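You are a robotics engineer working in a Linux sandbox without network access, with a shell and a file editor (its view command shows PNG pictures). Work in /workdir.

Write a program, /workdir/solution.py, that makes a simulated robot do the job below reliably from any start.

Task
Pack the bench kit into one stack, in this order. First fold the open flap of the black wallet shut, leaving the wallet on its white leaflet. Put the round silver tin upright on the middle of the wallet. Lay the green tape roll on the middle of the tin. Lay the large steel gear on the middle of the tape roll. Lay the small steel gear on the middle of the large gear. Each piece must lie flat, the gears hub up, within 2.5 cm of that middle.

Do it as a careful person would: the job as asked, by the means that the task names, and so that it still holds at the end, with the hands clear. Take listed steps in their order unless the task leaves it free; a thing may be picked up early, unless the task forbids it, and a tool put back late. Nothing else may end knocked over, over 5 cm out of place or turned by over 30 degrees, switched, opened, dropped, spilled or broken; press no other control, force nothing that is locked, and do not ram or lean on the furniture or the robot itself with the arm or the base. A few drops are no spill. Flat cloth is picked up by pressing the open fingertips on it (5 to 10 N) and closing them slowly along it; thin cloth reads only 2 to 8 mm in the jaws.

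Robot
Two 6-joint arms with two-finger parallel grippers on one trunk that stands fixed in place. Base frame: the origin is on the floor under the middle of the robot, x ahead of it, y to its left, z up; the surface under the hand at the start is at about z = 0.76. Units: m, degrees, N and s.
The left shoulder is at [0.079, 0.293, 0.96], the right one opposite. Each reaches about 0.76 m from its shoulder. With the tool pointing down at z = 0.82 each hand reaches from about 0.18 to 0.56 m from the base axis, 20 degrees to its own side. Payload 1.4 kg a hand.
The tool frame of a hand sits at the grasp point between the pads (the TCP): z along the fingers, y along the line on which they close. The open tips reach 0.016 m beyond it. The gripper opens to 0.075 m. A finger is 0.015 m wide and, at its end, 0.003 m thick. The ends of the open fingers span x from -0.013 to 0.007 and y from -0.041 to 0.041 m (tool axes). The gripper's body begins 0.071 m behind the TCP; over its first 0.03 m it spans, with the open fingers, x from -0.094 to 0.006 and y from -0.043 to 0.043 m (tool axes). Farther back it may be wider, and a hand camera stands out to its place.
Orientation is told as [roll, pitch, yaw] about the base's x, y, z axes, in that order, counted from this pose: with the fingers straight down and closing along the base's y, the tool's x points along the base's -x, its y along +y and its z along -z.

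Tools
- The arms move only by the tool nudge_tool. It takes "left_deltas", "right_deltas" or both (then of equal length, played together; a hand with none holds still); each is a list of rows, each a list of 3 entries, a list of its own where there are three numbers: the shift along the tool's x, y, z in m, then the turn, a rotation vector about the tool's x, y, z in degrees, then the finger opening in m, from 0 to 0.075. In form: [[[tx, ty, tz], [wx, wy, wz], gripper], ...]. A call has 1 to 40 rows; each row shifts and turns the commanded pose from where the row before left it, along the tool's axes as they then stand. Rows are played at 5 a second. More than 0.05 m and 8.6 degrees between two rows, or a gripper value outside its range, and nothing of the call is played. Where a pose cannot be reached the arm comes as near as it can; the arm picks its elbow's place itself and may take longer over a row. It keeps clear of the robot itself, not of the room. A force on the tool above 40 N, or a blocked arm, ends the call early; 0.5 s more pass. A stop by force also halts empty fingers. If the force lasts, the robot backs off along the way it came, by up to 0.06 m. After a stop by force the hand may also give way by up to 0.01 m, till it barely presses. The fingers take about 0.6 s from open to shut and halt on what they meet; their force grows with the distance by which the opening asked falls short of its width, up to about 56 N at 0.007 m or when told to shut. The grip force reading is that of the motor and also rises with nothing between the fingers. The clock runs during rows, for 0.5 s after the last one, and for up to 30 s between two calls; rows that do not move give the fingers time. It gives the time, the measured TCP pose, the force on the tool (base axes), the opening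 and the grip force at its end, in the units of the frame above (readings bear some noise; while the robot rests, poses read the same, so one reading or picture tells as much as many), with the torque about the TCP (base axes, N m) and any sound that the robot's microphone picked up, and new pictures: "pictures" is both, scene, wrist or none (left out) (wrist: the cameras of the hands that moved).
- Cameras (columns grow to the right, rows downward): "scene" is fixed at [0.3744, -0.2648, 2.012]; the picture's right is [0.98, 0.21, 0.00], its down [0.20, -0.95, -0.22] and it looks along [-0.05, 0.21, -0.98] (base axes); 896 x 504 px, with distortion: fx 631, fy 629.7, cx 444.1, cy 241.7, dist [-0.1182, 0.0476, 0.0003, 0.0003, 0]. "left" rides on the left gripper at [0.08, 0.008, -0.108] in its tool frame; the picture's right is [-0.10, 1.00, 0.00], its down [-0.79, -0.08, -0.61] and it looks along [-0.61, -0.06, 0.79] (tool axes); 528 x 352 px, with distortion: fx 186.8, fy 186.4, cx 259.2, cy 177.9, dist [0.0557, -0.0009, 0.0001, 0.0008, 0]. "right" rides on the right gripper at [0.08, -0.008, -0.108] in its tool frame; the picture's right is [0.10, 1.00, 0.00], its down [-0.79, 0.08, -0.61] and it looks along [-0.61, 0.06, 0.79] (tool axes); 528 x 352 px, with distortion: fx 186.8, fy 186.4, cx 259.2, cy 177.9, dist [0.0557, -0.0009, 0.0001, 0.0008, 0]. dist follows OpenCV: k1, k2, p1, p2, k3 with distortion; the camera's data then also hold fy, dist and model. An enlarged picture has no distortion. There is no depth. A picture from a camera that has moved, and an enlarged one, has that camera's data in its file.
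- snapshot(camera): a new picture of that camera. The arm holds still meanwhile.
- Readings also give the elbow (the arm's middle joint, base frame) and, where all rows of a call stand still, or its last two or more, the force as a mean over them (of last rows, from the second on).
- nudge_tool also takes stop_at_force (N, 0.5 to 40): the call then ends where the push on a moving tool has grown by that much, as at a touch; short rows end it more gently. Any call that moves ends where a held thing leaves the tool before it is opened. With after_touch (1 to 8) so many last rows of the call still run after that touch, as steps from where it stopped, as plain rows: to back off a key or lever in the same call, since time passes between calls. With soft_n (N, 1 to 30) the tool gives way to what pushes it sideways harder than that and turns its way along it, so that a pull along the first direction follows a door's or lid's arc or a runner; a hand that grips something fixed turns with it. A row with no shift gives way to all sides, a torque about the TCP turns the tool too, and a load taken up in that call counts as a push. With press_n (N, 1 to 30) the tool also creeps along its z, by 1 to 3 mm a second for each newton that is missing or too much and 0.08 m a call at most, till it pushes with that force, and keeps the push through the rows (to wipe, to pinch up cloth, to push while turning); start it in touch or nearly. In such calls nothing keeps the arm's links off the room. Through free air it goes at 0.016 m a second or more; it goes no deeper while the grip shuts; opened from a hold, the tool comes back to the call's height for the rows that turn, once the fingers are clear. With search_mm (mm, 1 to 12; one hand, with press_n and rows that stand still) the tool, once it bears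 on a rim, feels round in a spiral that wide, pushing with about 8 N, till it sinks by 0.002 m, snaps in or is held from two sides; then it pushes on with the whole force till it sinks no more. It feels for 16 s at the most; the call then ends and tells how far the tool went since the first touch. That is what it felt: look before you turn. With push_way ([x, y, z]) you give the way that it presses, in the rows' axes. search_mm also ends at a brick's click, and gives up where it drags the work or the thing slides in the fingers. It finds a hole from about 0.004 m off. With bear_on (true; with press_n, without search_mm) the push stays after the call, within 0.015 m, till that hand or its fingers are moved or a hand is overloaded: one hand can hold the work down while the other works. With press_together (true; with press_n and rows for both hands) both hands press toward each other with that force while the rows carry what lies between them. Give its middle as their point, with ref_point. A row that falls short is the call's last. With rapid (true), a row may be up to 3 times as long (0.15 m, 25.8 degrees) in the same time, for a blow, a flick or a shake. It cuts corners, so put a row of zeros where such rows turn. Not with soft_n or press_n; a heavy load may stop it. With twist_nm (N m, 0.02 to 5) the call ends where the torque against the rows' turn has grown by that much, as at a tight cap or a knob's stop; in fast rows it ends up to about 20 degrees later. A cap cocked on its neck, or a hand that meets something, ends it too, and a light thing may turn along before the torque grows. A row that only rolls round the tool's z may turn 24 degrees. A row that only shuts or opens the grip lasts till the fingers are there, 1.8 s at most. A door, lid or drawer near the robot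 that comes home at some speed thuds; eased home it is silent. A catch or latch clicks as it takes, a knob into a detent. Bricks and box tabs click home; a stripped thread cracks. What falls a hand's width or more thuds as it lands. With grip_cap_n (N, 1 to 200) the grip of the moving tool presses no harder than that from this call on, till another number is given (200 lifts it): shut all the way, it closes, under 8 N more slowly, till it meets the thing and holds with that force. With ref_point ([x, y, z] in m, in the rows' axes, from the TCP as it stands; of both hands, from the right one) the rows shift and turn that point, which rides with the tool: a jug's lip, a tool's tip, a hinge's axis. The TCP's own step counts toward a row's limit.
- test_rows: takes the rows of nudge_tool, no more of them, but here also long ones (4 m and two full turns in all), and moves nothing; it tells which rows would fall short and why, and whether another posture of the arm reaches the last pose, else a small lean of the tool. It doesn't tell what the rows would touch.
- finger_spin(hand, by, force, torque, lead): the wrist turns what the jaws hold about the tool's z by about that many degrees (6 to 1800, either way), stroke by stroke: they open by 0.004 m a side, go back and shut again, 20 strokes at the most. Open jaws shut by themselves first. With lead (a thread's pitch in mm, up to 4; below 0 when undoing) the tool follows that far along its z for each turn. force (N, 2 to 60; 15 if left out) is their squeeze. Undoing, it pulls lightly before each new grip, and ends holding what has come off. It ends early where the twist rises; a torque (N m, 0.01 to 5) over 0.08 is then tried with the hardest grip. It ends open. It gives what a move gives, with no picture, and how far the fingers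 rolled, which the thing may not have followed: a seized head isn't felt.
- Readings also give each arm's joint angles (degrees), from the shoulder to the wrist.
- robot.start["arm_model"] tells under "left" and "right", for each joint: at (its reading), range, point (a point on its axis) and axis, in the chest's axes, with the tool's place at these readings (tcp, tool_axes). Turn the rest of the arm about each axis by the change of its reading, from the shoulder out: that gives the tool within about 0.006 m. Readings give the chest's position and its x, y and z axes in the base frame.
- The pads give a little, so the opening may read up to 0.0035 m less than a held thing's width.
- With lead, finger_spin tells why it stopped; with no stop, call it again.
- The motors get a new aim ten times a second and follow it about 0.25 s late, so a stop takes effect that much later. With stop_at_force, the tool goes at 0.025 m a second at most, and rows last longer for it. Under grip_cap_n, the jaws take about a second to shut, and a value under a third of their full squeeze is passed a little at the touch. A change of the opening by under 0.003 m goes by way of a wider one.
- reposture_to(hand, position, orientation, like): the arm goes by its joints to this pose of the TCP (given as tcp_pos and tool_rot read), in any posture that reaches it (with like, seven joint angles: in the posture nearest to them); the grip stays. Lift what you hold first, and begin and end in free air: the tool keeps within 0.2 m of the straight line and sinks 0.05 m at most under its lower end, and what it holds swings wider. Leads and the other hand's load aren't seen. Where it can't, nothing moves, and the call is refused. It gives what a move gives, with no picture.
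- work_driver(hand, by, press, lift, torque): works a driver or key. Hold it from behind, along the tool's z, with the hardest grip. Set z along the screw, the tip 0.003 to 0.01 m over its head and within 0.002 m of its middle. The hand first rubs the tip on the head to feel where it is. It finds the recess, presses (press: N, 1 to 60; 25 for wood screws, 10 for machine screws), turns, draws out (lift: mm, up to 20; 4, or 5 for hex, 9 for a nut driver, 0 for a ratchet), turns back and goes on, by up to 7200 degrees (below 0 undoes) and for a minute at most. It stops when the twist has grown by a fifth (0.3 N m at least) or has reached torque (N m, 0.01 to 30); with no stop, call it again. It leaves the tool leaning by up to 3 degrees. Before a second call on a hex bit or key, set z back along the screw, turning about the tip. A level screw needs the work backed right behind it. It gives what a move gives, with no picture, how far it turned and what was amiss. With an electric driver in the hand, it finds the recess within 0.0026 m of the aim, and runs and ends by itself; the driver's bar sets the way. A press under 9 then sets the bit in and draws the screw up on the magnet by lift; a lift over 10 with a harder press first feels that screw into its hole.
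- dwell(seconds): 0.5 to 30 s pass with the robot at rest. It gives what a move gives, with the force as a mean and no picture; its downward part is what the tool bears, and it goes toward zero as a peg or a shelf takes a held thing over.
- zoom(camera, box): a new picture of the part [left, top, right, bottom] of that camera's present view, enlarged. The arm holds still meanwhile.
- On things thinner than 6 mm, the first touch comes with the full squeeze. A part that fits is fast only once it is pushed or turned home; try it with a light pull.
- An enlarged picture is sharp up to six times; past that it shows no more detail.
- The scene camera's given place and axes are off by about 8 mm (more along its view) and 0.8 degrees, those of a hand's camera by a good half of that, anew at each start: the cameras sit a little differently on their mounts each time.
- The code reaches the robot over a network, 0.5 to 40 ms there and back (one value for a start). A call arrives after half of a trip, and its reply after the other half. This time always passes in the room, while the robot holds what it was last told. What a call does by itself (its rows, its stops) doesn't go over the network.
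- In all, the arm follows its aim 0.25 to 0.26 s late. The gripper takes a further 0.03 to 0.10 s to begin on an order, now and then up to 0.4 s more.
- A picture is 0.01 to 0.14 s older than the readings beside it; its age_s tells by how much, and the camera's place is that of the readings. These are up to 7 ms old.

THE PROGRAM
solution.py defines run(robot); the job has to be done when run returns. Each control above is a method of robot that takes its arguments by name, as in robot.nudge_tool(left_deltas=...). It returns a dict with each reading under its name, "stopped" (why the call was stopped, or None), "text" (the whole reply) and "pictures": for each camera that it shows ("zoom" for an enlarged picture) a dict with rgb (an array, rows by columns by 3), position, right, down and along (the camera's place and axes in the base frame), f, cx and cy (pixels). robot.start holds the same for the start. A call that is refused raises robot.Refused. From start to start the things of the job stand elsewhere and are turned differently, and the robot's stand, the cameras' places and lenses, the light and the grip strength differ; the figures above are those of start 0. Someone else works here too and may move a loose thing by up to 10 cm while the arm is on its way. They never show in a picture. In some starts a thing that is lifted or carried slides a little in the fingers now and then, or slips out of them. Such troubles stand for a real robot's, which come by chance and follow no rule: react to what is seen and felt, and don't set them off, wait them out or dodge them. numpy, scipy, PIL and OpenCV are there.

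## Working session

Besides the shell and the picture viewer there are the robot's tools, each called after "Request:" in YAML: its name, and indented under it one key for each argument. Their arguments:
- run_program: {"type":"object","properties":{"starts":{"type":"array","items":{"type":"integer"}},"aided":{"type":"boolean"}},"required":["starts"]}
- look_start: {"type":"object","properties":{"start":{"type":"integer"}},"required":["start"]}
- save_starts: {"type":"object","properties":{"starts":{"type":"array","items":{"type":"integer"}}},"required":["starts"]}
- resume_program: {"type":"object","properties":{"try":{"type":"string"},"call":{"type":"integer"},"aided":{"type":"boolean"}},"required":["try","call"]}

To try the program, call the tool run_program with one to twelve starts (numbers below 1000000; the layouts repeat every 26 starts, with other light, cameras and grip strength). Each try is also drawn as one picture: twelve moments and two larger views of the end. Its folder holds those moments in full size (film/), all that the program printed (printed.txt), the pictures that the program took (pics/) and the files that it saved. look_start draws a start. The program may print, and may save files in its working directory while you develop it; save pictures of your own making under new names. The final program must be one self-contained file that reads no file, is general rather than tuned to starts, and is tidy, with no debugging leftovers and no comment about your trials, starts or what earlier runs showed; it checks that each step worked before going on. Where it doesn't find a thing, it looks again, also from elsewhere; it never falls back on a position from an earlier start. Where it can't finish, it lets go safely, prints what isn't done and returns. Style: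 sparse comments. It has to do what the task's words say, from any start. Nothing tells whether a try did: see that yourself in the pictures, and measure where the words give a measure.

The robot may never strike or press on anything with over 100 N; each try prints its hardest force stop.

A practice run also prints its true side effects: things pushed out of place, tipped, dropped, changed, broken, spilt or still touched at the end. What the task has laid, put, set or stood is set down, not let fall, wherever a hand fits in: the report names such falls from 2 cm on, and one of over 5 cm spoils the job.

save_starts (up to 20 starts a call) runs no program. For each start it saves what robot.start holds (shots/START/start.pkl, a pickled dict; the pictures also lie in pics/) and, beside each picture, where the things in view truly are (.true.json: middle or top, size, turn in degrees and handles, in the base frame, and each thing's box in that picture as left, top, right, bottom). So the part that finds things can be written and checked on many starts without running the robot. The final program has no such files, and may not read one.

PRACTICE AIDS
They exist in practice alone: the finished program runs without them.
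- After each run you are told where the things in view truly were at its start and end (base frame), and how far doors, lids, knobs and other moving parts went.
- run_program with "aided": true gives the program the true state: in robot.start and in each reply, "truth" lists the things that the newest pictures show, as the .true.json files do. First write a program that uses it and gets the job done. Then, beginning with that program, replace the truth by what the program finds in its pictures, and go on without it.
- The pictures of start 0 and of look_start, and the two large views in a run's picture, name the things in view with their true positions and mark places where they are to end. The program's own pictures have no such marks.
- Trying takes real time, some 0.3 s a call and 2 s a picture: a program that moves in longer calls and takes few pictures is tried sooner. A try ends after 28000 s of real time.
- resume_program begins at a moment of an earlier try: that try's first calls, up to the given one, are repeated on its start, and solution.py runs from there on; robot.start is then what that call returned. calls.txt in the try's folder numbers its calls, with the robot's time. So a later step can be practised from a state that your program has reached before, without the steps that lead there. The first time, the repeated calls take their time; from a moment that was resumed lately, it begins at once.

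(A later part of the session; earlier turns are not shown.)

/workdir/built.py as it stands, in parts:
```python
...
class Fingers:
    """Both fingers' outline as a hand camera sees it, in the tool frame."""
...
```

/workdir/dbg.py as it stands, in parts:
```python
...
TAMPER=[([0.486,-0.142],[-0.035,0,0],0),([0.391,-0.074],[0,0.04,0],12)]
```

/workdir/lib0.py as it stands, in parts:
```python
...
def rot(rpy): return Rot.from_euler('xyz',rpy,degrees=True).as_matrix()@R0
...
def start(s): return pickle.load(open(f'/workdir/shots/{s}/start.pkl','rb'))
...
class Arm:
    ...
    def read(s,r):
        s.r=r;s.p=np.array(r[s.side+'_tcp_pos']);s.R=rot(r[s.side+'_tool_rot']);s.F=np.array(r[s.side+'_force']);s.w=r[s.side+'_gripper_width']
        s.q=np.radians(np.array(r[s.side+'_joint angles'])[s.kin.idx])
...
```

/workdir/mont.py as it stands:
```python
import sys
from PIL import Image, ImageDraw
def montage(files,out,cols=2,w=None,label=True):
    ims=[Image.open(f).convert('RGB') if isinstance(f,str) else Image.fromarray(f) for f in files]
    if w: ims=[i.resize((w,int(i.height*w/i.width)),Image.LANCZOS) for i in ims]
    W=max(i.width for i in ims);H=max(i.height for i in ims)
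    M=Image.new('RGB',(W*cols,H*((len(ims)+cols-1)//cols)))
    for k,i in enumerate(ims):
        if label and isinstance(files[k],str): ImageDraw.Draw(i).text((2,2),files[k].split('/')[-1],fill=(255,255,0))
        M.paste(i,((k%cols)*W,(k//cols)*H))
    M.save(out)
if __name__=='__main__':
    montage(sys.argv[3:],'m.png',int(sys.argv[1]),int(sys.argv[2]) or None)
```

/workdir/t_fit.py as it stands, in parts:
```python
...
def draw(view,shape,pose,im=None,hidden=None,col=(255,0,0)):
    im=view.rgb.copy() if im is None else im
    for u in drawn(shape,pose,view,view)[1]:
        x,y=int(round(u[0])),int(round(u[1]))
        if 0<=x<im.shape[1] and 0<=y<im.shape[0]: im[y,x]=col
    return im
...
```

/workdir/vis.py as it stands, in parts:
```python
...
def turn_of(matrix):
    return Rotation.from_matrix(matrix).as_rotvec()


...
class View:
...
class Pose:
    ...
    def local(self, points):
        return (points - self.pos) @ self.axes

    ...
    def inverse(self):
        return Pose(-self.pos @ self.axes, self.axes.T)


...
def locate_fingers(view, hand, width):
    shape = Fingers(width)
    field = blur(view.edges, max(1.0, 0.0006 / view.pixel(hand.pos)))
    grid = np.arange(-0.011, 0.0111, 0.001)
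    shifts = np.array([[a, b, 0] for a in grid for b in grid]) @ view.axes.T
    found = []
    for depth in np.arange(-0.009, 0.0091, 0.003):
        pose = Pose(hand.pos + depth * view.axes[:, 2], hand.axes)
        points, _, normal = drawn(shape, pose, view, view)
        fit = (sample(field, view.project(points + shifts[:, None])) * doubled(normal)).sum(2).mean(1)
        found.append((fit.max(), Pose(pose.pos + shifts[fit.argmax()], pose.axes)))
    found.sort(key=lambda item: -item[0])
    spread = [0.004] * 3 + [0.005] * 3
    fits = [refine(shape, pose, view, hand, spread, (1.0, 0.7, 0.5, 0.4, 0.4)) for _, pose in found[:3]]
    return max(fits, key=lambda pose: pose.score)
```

View /workdir/m.png

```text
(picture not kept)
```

```bash
cd /workdir && cat > t_cal.py <<'EOF'
import json, sys, glob, numpy as np
from PIL import Image
import vis
from vis import *
from lib0 import rot, start
from t_fit import draw
np.set_printoptions(precision=2,suppress=True)
def load(path):
    d=json.load(open(path+'.json')); d['rgb']=np.array(Image.open(path+'.png').convert('RGB')); return View(d)
if __name__=='__main__':
    run='runs/036_start112/pics/'
    print(open(run+'000_right.json').read()); print(open(run+'007_right.json').read())
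EOF
python3 t_cal.py; cat lib0.py | head -40; ls runs/036_start112 | head -80
```

```text
{"position": [0.2364, -0.244, 1.0804], "right": [-0.0964, 0.9953, 0.0055], "down": [0.7852, 0.0728, 0.6148], "along": [0.6116, 0.0636, -0.7886], "f": 186.8, "cx": 259.2, "cy": 177.9, "fy": 186.4, "dist": [0.0557, -0.0009, 0.0001, 0.0008, 0], "model": "radial", "age_s": 0.036}
{"position": [0.1303, -0.5135, 1.0849], "right": [0.9029, 0.4282, -0.038], "down": [0.2517, -0.4551, 0.8541], "along": [0.3484, -0.7807, -0.5187], "f": 186.8, "cx": 259.2, "cy": 177.9, "fy": 186.4, "dist": [0.0557, -0.0009, 0.0001, 0.0008, 0], "model": "radial", "age_s": 0.041}
import numpy as np, json, pickle
from scipy.spatial.transform import Rotation as Rot
R0=np.diag([-1.,1,-1]); Z=np.array([0,0,1.])
def rot(rpy): return Rot.from_euler('xyz',rpy,degrees=True).as_matrix()@R0
def rpy(R): return Rot.from_matrix(R@R0).as_euler('xyz',degrees=True)
def rv(v): return Rot.from_rotvec(v).as_matrix()
def logR(R): return Rot.from_matrix(R).as_rotvec()
def tool(head,tilt,roll=0):
    return Rot.from_euler('ZYX',[head,-tilt,roll],degrees=True).as_matrix()@R0
class Kin:
    def __init__(s,start,side):
        m=start['arm_model'][side]; s.idx=[i for i in range(7) if np.linalg.norm(m['axis'][i])>.5]
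        A=np.array(start['chest axes']).T; o=np.array(start['chest position'])
        s.at=np.radians(np.array(m['at'])[s.idx]); s.rng=np.radians(np.array(m['range'])[s.idx])
        s.pt=np.array(m['point'])[s.idx]@A.T+o; s.ax=np.array(m['axis'])[s.idx]@A.T
        s.ax/=np.linalg.norm(s.ax,axis=1)[:,None]
        s.p=A@np.array(m['tcp'])+o; s.R=Rot.from_matrix(A@np.array(m['tool_axes']).T).as_matrix()
    def fk(s,q):
        R=np.eye(3);t=np.zeros(3);W=[];P=[]
        for w,p,d in zip(s.ax,s.pt,q-s.at):
            W.append(R@w);P.append(R@p+t)
            K=np.array([[0,-w[2],w[1]],[w[2],0,-w[0]],[-w[1],w[0],0]])
            E=np.eye(3)+np.sin(d)*K+(1-np.cos(d))*K@K
            t=t+R@(p-E@p);R=R@E
        p=R@s.p+t;W=np.array(W);P=np.array(P)
        return p,R@s.R,np.vstack([np.cross(W,p-P).T,W.T]),P
    def ik(s,p,R,q=None):
        q=s.at.copy() if q is None else q.copy()
        for i in range(60):
            a,B,J,_=s.fk(q); e=np.r_[p-a,.2*logR(R@B.T)]
            if np.linalg.norm(e)<2e-5: break
            J=J*np.array([1,1,1,.2,.2,.2])[:,None]
            d=J.T@np.linalg.solve(J@J.T+1e-5*np.eye(6),e)
            q=np.clip(q+d*min(1,.4/np.abs(d).max()),s.rng[:,0],s.rng[:,1])
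        return q,np.linalg.norm(e)
def truth(s):
    T={}
    for c in ['scene','left','right']:
        for t in json.load(open(f'/workdir/shots/{s}/pics/000_{c}.true.json'))['things']: T.setdefault(t['name'],t)
    return T
calls.txt
d01_scene.jpg
d02_hand.jpg
d03_hand.jpg
d04_hand.jpg
d05_peekoutside.jpg
d06_peekunder.jpg
d07_peekleave.jpg
d08_scene.jpg
d09_hand.jpg
d10_scene.jpg
d11_hand.jpg
d12_peekrestore.jpg
d13_peekrestored.jpg
d14_scene.jpg
d15_hand.jpg
d16_scene.jpg
d17_piece.jpg
d18_piece.jpg
d19_piece.jpg
d20_hand.jpg
d21_piece.jpg
d22_hand.jpg
d23_piece.jpg
d24_hand.jpg
d25_scene.jpg
d26_stack.jpg
d27_piece.jpg
d28_piece.jpg
d29_piece.jpg
d30_piece.jpg
d31_piece.jpg
d32_piece.jpg
d33_piece.jpg
d34_piece.jpg
d35_scene.jpg
d36_stack.jpg
d37_piece.jpg
d38_piece.jpg
d39_scene.jpg
d40_stack.jpg
d41_stack.jpg
d42_piece.jpg
d43_piece.jpg
d44_scene.jpg
d45_stack.jpg
d46_stack.jpg
d47_piece.jpg
d48_piece.jpg
d49_scene.jpg
d50_stack.jpg
d51_stack.jpg
d52_piece.jpg
d53_piece.jpg
d54_scene.jpg
d55_stack.jpg
d56_stack.jpg
d57_piece.jpg
d58_piece.jpg
d59_scene.jpg
d60_stack.jpg
d61_stack.jpg
d62_piece.jpg
d63_piece.jpg
d64_scene.jpg
d65_stack.jpg
d66_stack.jpg
d67_piece.jpg
d68_piece.jpg
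film
film.png
log.txt
pics
printed.txt
r01_scene.pkl
r02_hand.pkl
r03_hand.pkl
r04_hand.pkl
r08_scene.pkl
r09_hand.pkl
```

```bash
cd /workdir
sed -i 's/^TAMPER=.*/TAMPER=[]/' dbg.py
cat > t_cal.py <<'EOF'
import json, sys, glob, numpy as np
from PIL import Image
import vis
from vis import *
from lib0 import rot, start
from t_fit import draw
np.set_printoptions(precision=2,suppress=True)
def load(path):
    d=json.load(open(path+'.json')); d['rgb']=np.array(Image.open(path+'.png').convert('RGB')); return View(d)
def hand_of(view, side):
    s=1 if side=='left' else -1
    r=start(0); v0=View(r['pictures'][side]); H=Pose(r[side+'_tcp_pos'],rot(r[side+'_tool_rot']))
    cam=H.inverse()@Pose(v0.pos,v0.axes)
    return Pose(view.pos,view.axes)@cam.inverse()
if __name__=='__main__':
    for run in sorted(glob.glob('runs/03[2-9]_*/pics/')):
        for side,n in (('left','006'),('right','008')):
            try: v=load(run+n+'_zoom')
            except Exception as e: continue
            H=hand_of(v,side); p=locate_fingers(v,H,.075)
            print(run,side,round(p.score,2),H.local(p.pos)*1e3,'cam',(p.pos-H.pos)@v.axes*1e3,np.degrees(turn_of(H.axes.T@p.axes)))
EOF
python3 t_cal.py 2>&1 | tail -70
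```

```text
runs/032_start0/pics/ right 0.51 [-0.06 -0.24 -7.65] cam [-0.22  4.72 -6.02] [ 0.04  0.06 -0.05]
runs/032_start3/pics/ right 0.49 [-2.3   4.83 -2.65] cam [ 4.59  3.8  -0.4 ] [ 0.03  0.07 -0.  ]
runs/032_start8/pics/ right 0.48 [-1.15  5.05 -3.16] cam [ 4.92  3.23 -1.49] [ 0.    0.05 -0.  ]
runs/033_start16/pics/ left 0.99 [ 3.4   4.64 -3.09] cam [ 4.29 -1.13 -4.79] [ 0.19  0.04 -0.14]
runs/033_start16/pics/ right 0.99 [ 0.17  0.41 -0.24] cam [ 0.43  0.05 -0.27] [ 0.16  0.09 -0.08]
runs/033_start22/pics/ left 0.97 [ 0.83 -0.9  -1.05] cam [-0.98  0.06 -1.28] [ 0.07  0.13 -0.06]
runs/033_start22/pics/ right 0.99 [ 4.77  0.27 -5.75] cam [ 0.75 -0.21 -7.43] [-0.04 -0.04  0.04]
runs/033_start3/pics/ left 0.99 [-1.53  3.88  7.43] cam [ 4.01 -3.65  6.58] [-0.2   0.02  0.12]
runs/033_start3/pics/ right 1.0 [ 4.77 -4.11 -3.  ] cam [-3.62 -2.23 -5.53] [ 0.16  0.14 -0.08]
runs/033_start4/pics/ left 0.99 [-1.05  0.98 -4.76] cam [ 1.08  3.66 -3.18] [ 0.28  0.01 -0.22]
runs/033_start4/pics/ right 1.0 [ 0.34  0.43 -1.48] cam [ 0.46  0.67 -1.35] [0.02 0.07 0.01]
runs/033_start5/pics/ left 0.99 [ 1.66 -4.3  -4.41] cam [-4.44  1.73 -4.25] [-0.04  0.02  0.  ]
runs/033_start5/pics/ right 1.0 [-2.58  0.17  5.51] cam [-0.1  -1.34  5.94] [-0.13 -0.04  0.12]
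runs/034_start10/pics/ right 1.0 [-8.77  0.74  5.91] cam [-0.13  3.34 10.06] [-0.03  0.07  0.04]
runs/034_start12/pics/ left 0.99 [-3.86  2.87  5.84] cam [ 3.23 -0.77  6.8 ] [ 0.03  0.06 -0.07]
runs/034_start12/pics/ right 0.98 [-0.83 -0.31  1.79] cam [-0.39 -0.47  1.9 ] [-0.36  0.08  0.24]
runs/034_start9/pics/ right 0.99 [-5.96 -1.27  5.41] cam [-1.86  1.28  7.84] [-0.11  0.08  0.07]
runs/035_start10/pics/ right 1.0 [-8.81  0.73  5.94] cam [-0.15  3.35 10.11] [-0.02  0.06  0.03]
runs/035_start15/pics/ left 0.99 [-0.33  0.15  4.76] cam [ 0.18 -2.67  3.95] [ 0.04  0.16 -0.02]
runs/035_start15/pics/ right 0.99 [-7.75  2.84  7.7 ] cam [ 2.06  1.59 10.99] [0.04 0.16 0.02]
runs/035_start18/pics/ left 0.99 [ 1.17  0.82 -5.58] cam [ 0.71  2.44 -5.17] [-0.29  0.01  0.16]
runs/035_start18/pics/ right 0.99 [ 0.94 -6.73 -2.18] cam [-6.6   0.09 -2.7 ] [-0.2   0.06  0.16]
runs/035_start19/pics/ left 0.98 [0.79 0.71 0.88] cam [ 0.63 -1.21  0.17] [ 0.1   0.01 -0.08]
runs/035_start19/pics/ right 0.99 [-3.28 -4.26  1.01] cam [-4.56  1.64  2.53] [ 0.2  -0.02 -0.12]
runs/035_start21/pics/ left 0.99 [ 0.44  8.6  -4.79] cam [ 8.52  1.93 -4.56] [-0.05  0.02  0.01]
runs/035_start21/pics/ right 0.99 [ 1.71  1.73 -4.21] cam [ 1.9   1.37 -4.26] [ 0.15  0.04 -0.09]
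runs/036_start107/pics/ left 0.99 [-7.13 -0.3   2.16] cam [0.4  4.3  6.07] [ 0.12  0.05 -0.09]
runs/036_start107/pics/ right 0.99 [-4.96 -1.44 -0.89] cam [-1.92  4.34  2.23] [-0.06 -0.04  0.07]
runs/036_start112/pics/ left 0.99 [1.34 4.74 5.74] cam [ 4.59 -4.94  3.43] [-0.04  0.04  0.01]
runs/036_start112/pics/ right 0.56 [ 5.83 -0.74 -1.22] cam [-0.17 -3.89 -4.57] [-0.08  0.06  0.08]
runs/036_start114/pics/ left 0.99 [-9.78  1.05  0.57] cam [2.   7.25 6.35] [ 0.03  0.08 -0.06]
runs/036_start114/pics/ right 0.99 [-0.75 -0.06 -5.14] cam [-0.12  3.74 -3.61] [-0.04  0.05  0.02]
runs/036_start122/pics/ left 0.96 [ 4.18  2.59 -7.3 ] cam [ 2.18  0.99 -8.47] [-0.14  0.07  0.09]
runs/036_start122/pics/ right 0.99 [ 3.67  0.92 -1.63] cam [ 1.27 -1.82 -3.47] [ 0.03  0.03 -0.01]
runs/036_start124/pics/ left 0.99 [ 3.94 -1.96 -0.62] cam [-2.34 -2.56 -2.78] [ 0.25 -0.01 -0.19]
runs/036_start124/pics/ right 0.99 [-1.43 -0.26 -0.82] cam [-0.39  1.61  0.21] [-0.    0.13  0.03]
runs/036_start127/pics/ left 0.96 [-3.85 -0.41  1.34] cam [-0.03  2.24  3.43] [ 0.39 -0.03 -0.29]
runs/036_start127/pics/ right 1.0 [-4.18  2.98  6.42] cam [ 2.54 -0.42  7.81] [-0.07  0.12  0.1 ]
runs/036_start129/pics/ left 0.98 [ 7.04 -2.71 -6.59] cam [-3.38 -1.29 -9.34] [-0.21  0.02  0.14]
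runs/036_start129/pics/ right 0.99 [-6.83  2.06  9.46] cam [ 1.36 -0.27 11.77] [-0.2   0.06  0.16]
```

```bash
cd /workdir && cat > t_cal2.py <<'EOF'
from t_cal import *
v=load('runs/036_start112/pics/008_zoom'); H=hand_of(v,'right')
ims=[]
for d in (-0.018,-0.009,0,0.009,0.018):
    G=Pose(H.pos+d*v.axes[:,2],H.axes)
    p=locate_fingers(v,G,.075)
    print(d,round(p.score,2),H.local(p.pos)*1e3,'cam',(p.pos-H.pos)@v.axes*1e3,np.degrees(turn_of(H.axes.T@p.axes)))
    ims.append(draw(v,Fingers(.075),p))
Image.fromarray(np.hstack([ims[0],ims[2]])).save('m.png')
EOF
python3 t_cal2.py; grep -h "^fingers" runs/0[23][0-9]_*/log.txt | python3 -c "
import sys,re,numpy as np
a=np.array([[float(x) for x in re.findall(r'-?\d+\.?\d*',l)] for l in sys.stdin]); a=np.unique(a[a[:,0]>.8].round(0)[:,1:],axis=0)
print(len(a),a.mean(0),a.std(0)); d=a@np.array([-.61,0,.79]); print(d.std(),np.sort(d).round(0))"
```

```text
-0.018 0.99 [ 10.74  -4.06 -11.26] cam [ -2.97  -1.86 -15.69] [ 0.29  0.07 -0.23]
-0.009 0.97 [ 10.72  -4.04 -10.96] cam [ -2.95  -2.02 -15.45] [ 0.19  0.02 -0.16]
0 0.56 [ 5.83 -0.74 -1.22] cam [-0.17 -3.89 -4.57] [-0.08  0.06  0.08]
0.009 0.53 [0.75 2.34 7.7 ] cam [ 2.38 -5.13  5.77] [-0.09  0.02  0.08]
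0.018 0.45 [-4.14  5.23 16.31] cam [ 4.77 -6.35 15.74] [-0.03 -0.02  0.04]
85 [-0.54117647 -0.49411765  1.        ] [4.06579112 3.13095937 5.10824017]
6.067456196137021 [-10.  -9.  -8.  -7.  -7.  -7.  -7.  -7.  -7.  -6.  -6.  -6.  -6.  -5.
  -5.  -5.  -5.  -5.  -4.  -4.  -4.  -4.  -4.  -4.  -3.  -3.  -3.  -3.
  -3.  -3.  -2.  -2.  -2.  -2.  -1.  -1.  -1.  -0.  -0.   0.   0.   1.
   1.   2.   2.   2.   2.   2.   3.   3.   3.   3.   3.   3.   3.   3.
   4.   4.   4.   4.   5.   5.   5.   6.   6.   6.   6.   6.   6.   7.
   7.   7.   8.   8.   8.  10.  10.  10.  10.  11.  12.  13.  13.  15.
  15.]
```

View /workdir/m.png

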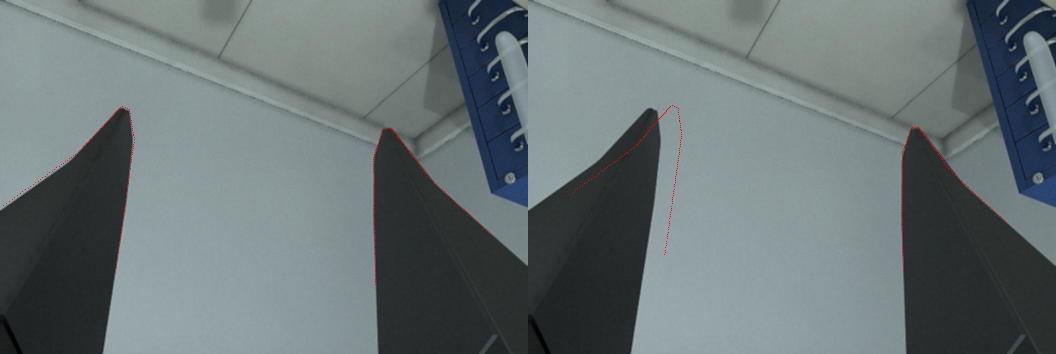

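```bash
cd /workdir && for f in vis task eyes arm fold; do cp $f.py old/${f}_ctx10.py; done && python3 - <<'EOF'
s=open('vis.py').read()
s=s.replace("grid = np.arange(-0.011, 0.0111, 0.001)","grid = np.arange(-0.016, 0.0161, 0.001)")
s=s.replace("for depth in np.arange(-0.009, 0.0091, 0.003):","for depth in np.arange(-0.027, 0.0271, 0.003):")
s=s.replace("spread = [0.004] * 3 + [0.005] * 3","spread = [0.008] * 3 + [0.005] * 3")
open('vis.py','w').write(s)
EOF
time python3 t_cal.py | tail -16; for r in 122 114 124 110 108 107 127 128 129; do echo == $r; grep -E "FAILED|PLAN|STOP|RELAY|PINCH|pinned|dragged|poor|TEXT" runs/036_start$r/log.txt | cut -c1-170; done
```

```text
runs/035_start21/pics/ left 0.99 [ 0.45  8.61 -4.87] cam [ 8.53  1.96 -4.63] [-0.04  0.01  0.02]
runs/035_start21/pics/ right 0.99 [ 1.72  1.74 -4.26] cam [ 1.9   1.39 -4.31] [ 0.15  0.04 -0.08]
runs/036_start107/pics/ left 0.99 [-7.15 -0.3   2.21] cam [0.4  4.29 6.13] [ 0.12  0.05 -0.09]
runs/036_start107/pics/ right 0.99 [-4.97 -1.45 -0.9 ] cam [-1.92  4.35  2.23] [-0.07 -0.04  0.07]
runs/036_start112/pics/ left 0.99 [1.32 4.75 5.81] cam [ 4.59 -4.97  3.5 ] [-0.04  0.05  0.01]
runs/036_start112/pics/ right 0.97 [ 10.73  -4.05 -11.03] cam [ -2.96  -1.99 -15.51] [ 0.21  0.03 -0.17]
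runs/036_start114/pics/ left 0.99 [-9.8   1.05  0.61] cam [2.01 7.25 6.4 ] [ 0.03  0.08 -0.05]
runs/036_start114/pics/ right 0.99 [-0.75 -0.06 -5.19] cam [-0.12  3.76 -3.65] [-0.04  0.05  0.02]
runs/036_start122/pics/ left 0.96 [ 4.2   2.6  -7.38] cam [ 2.18  1.02 -8.54] [-0.14  0.07  0.1 ]
runs/036_start122/pics/ right 0.99 [ 3.68  0.92 -1.65] cam [ 1.27 -1.82 -3.49] [ 0.03  0.03 -0.01]
runs/036_start124/pics/ left 0.99 [ 3.94 -1.96 -0.63] cam [-2.34 -2.56 -2.79] [ 0.25 -0.01 -0.2 ]
runs/036_start124/pics/ right 0.99 [-1.43 -0.26 -0.82] cam [-0.4   1.61  0.21] [-0.01  0.13  0.03]
runs/036_start127/pics/ left 0.96 [-3.88 -0.41  1.42] cam [-0.03  2.21  3.51] [ 0.38 -0.03 -0.29]
runs/036_start127/pics/ right 1.0 [-4.22  2.98  6.54] cam [ 2.55 -0.46  7.92] [-0.07  0.12  0.1 ]
runs/036_start129/pics/ left 0.98 [ 7.07 -2.72 -6.69] cam [-3.39 -1.24 -9.44] [-0.21  0.02  0.13]
runs/036_start129/pics/ right 0.99 [-6.88  2.07  9.64] cam [ 1.37 -0.34 11.94] [-0.21  0.06  0.15]
== 122
pinned [ 1.8 -3.1 -3.4] [-5.9  3.1  4.6]
pinned [ 3.7 -2.3 -5.5] [-3.6  1.3  5.1]
FAILED something is in the way of the right hand
         TEXT heard: thud
dragged [-2.5 -4.1  0. ] -2.6
PLAN silver tin right 0.0 39 39
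   poor 0.714
PLAN green tape roll right -45.0 36 36
   poor 0.187
FAILED the green tape roll is not properly in the fingers
PLAN green tape roll right 0.0 36 36
   poor 0.776
PLAN large gear left 0.0 39 39
         TEXT stopped in row 4 (left hand): the held thing left the tool; the commanded pose is now the measured one
STOP 456.9 0.0124
FAILED the left arm did not get through (stopped in row 4 (left hand): the held thing left the tool; the commanded pose is now the measured one)
PLAN large gear right 0.0 39 39
PLAN small gear right 0.0 39 39
== 114
pinned [ 5.8 -3.5  8.5] [-0.1 -1.3  4.3]
         TEXT heard: thud
dragged [-20.6  -6.3   0. ] -2.4
PLAN silver tin right 0.0 33 33
PLAN green tape roll right -45.0 30 30
   poor 0.285
   poor 0.727
PLAN large gear right 0.0 33 33
   poor 0.273
   poor 0.342
   poor 0.326
   poor 0.312
   poor 0.317
   poor 0.504
   poor 0.498
PLAN small gear right 0.0 33 33
== 124
pinned [ 4.7 -1.9  0.7] [-0.3 -0.2  3.4]
FAILED something is in the way of the right hand
pinned [ 2.6 -2.1 -1.9] [-4.   0.1  3.7]
         TEXT heard: thud
dragged [-4.5  8.5  0. ] -0.428
PLAN silver tin left 0.0 39 39
PLAN green tape roll right 0.0 48 48
PLAN large gear right -15.0 48 48
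PLAN small gear left 0.0 42 42
== 110
PINCH {'side': 'left', 'slant': -60, 'flip': 1, 'until': 50, 'room': 12, 'low': 39, 'risk': 58.1}
         TEXT heard: thud
dragged [-11.4   1.7   0. ] -6.0
PLAN silver tin left 0.0 15 15
         TEXT left hand out of reach, approached as far as the arm can: row 3 (row 3: the arm would meet the robot's body; short by 0.003 m and 0.0 degrees)
STOP 164.2 0.075
FAILED the left arm did not get through (held back)
PLAN silver tin left 15.0 18 18
PLAN green tape roll left 0.0 24 24
PLAN large gear left 0.0 24 24
PLAN small gear left 45.0 21 21
== 108
pinned [-0.8  1.   7. ] [-0.5 -1.5  8. ]
         TEXT heard: thud
dragged [-8.6 50.3  0. ] 7.8
pinned [ 4.9  1.7 10. ] [-4.7 -0.6  5.5]
dragged [-12.7  12.2   0. ] 0.914
PLAN silver tin left 0.0 24 24
PLAN green tape roll right 0.0 24 24
PLAN large gear right 0.0 45 45
PLAN small gear right -45.0 21 21
== 107
pinned [ 1.9 -0.8 -4. ] [-9.4  2.9  2.9]
         TEXT heard: thud
dragged [-2.2 -4.9  0. ] 0.72
PLAN silver tin right 0.0 42 42
PLAN green tape roll right 0.0 39 39
   poor 0.731
PLAN large gear right -15.0 45 45
PLAN small gear right 0.0 39 39
== 127
pinned [ 2.2  2.6 -0.1] [0.2 0.7 4. ]
         TEXT heard: thud
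dragged [-8.9  8.4  0. ] -2.6
PLAN silver tin left 0.0 27 27
PLAN green tape roll right -15.0 27 27
PLAN large gear right 0.0 27 27
   poor 0.578
PLAN small gear right -30.0 24 24
== 128
pinned [8.4 3.8 3.4] [-11.1  -3.2   4. ]
         TEXT heard: thud
dragged [-19.1  10.2   0. ] 0.714
PLAN silver tin right 0.0 42 42
   poor 0.737
PLAN green tape roll right 0.0 42 42
   poor 0.664
PLAN large gear right 0.0 42 42
PLAN small gear right 0.0 42 42
== 129
pinned [ 3.3 -2.8 -4.8] [-2.8  1.3  3.8]
         TEXT heard: thud
dragged [-8.2 -0.5  0. ] -0.473
PLAN silver tin left 0.0 39 39
PLAN green tape roll left 0.0 48 48
PLAN large gear left 0.0 42 42
PLAN small gear left 0.0 39 39
real	0m24.194s
user	0m18.777s
sys	0m5.486s
```

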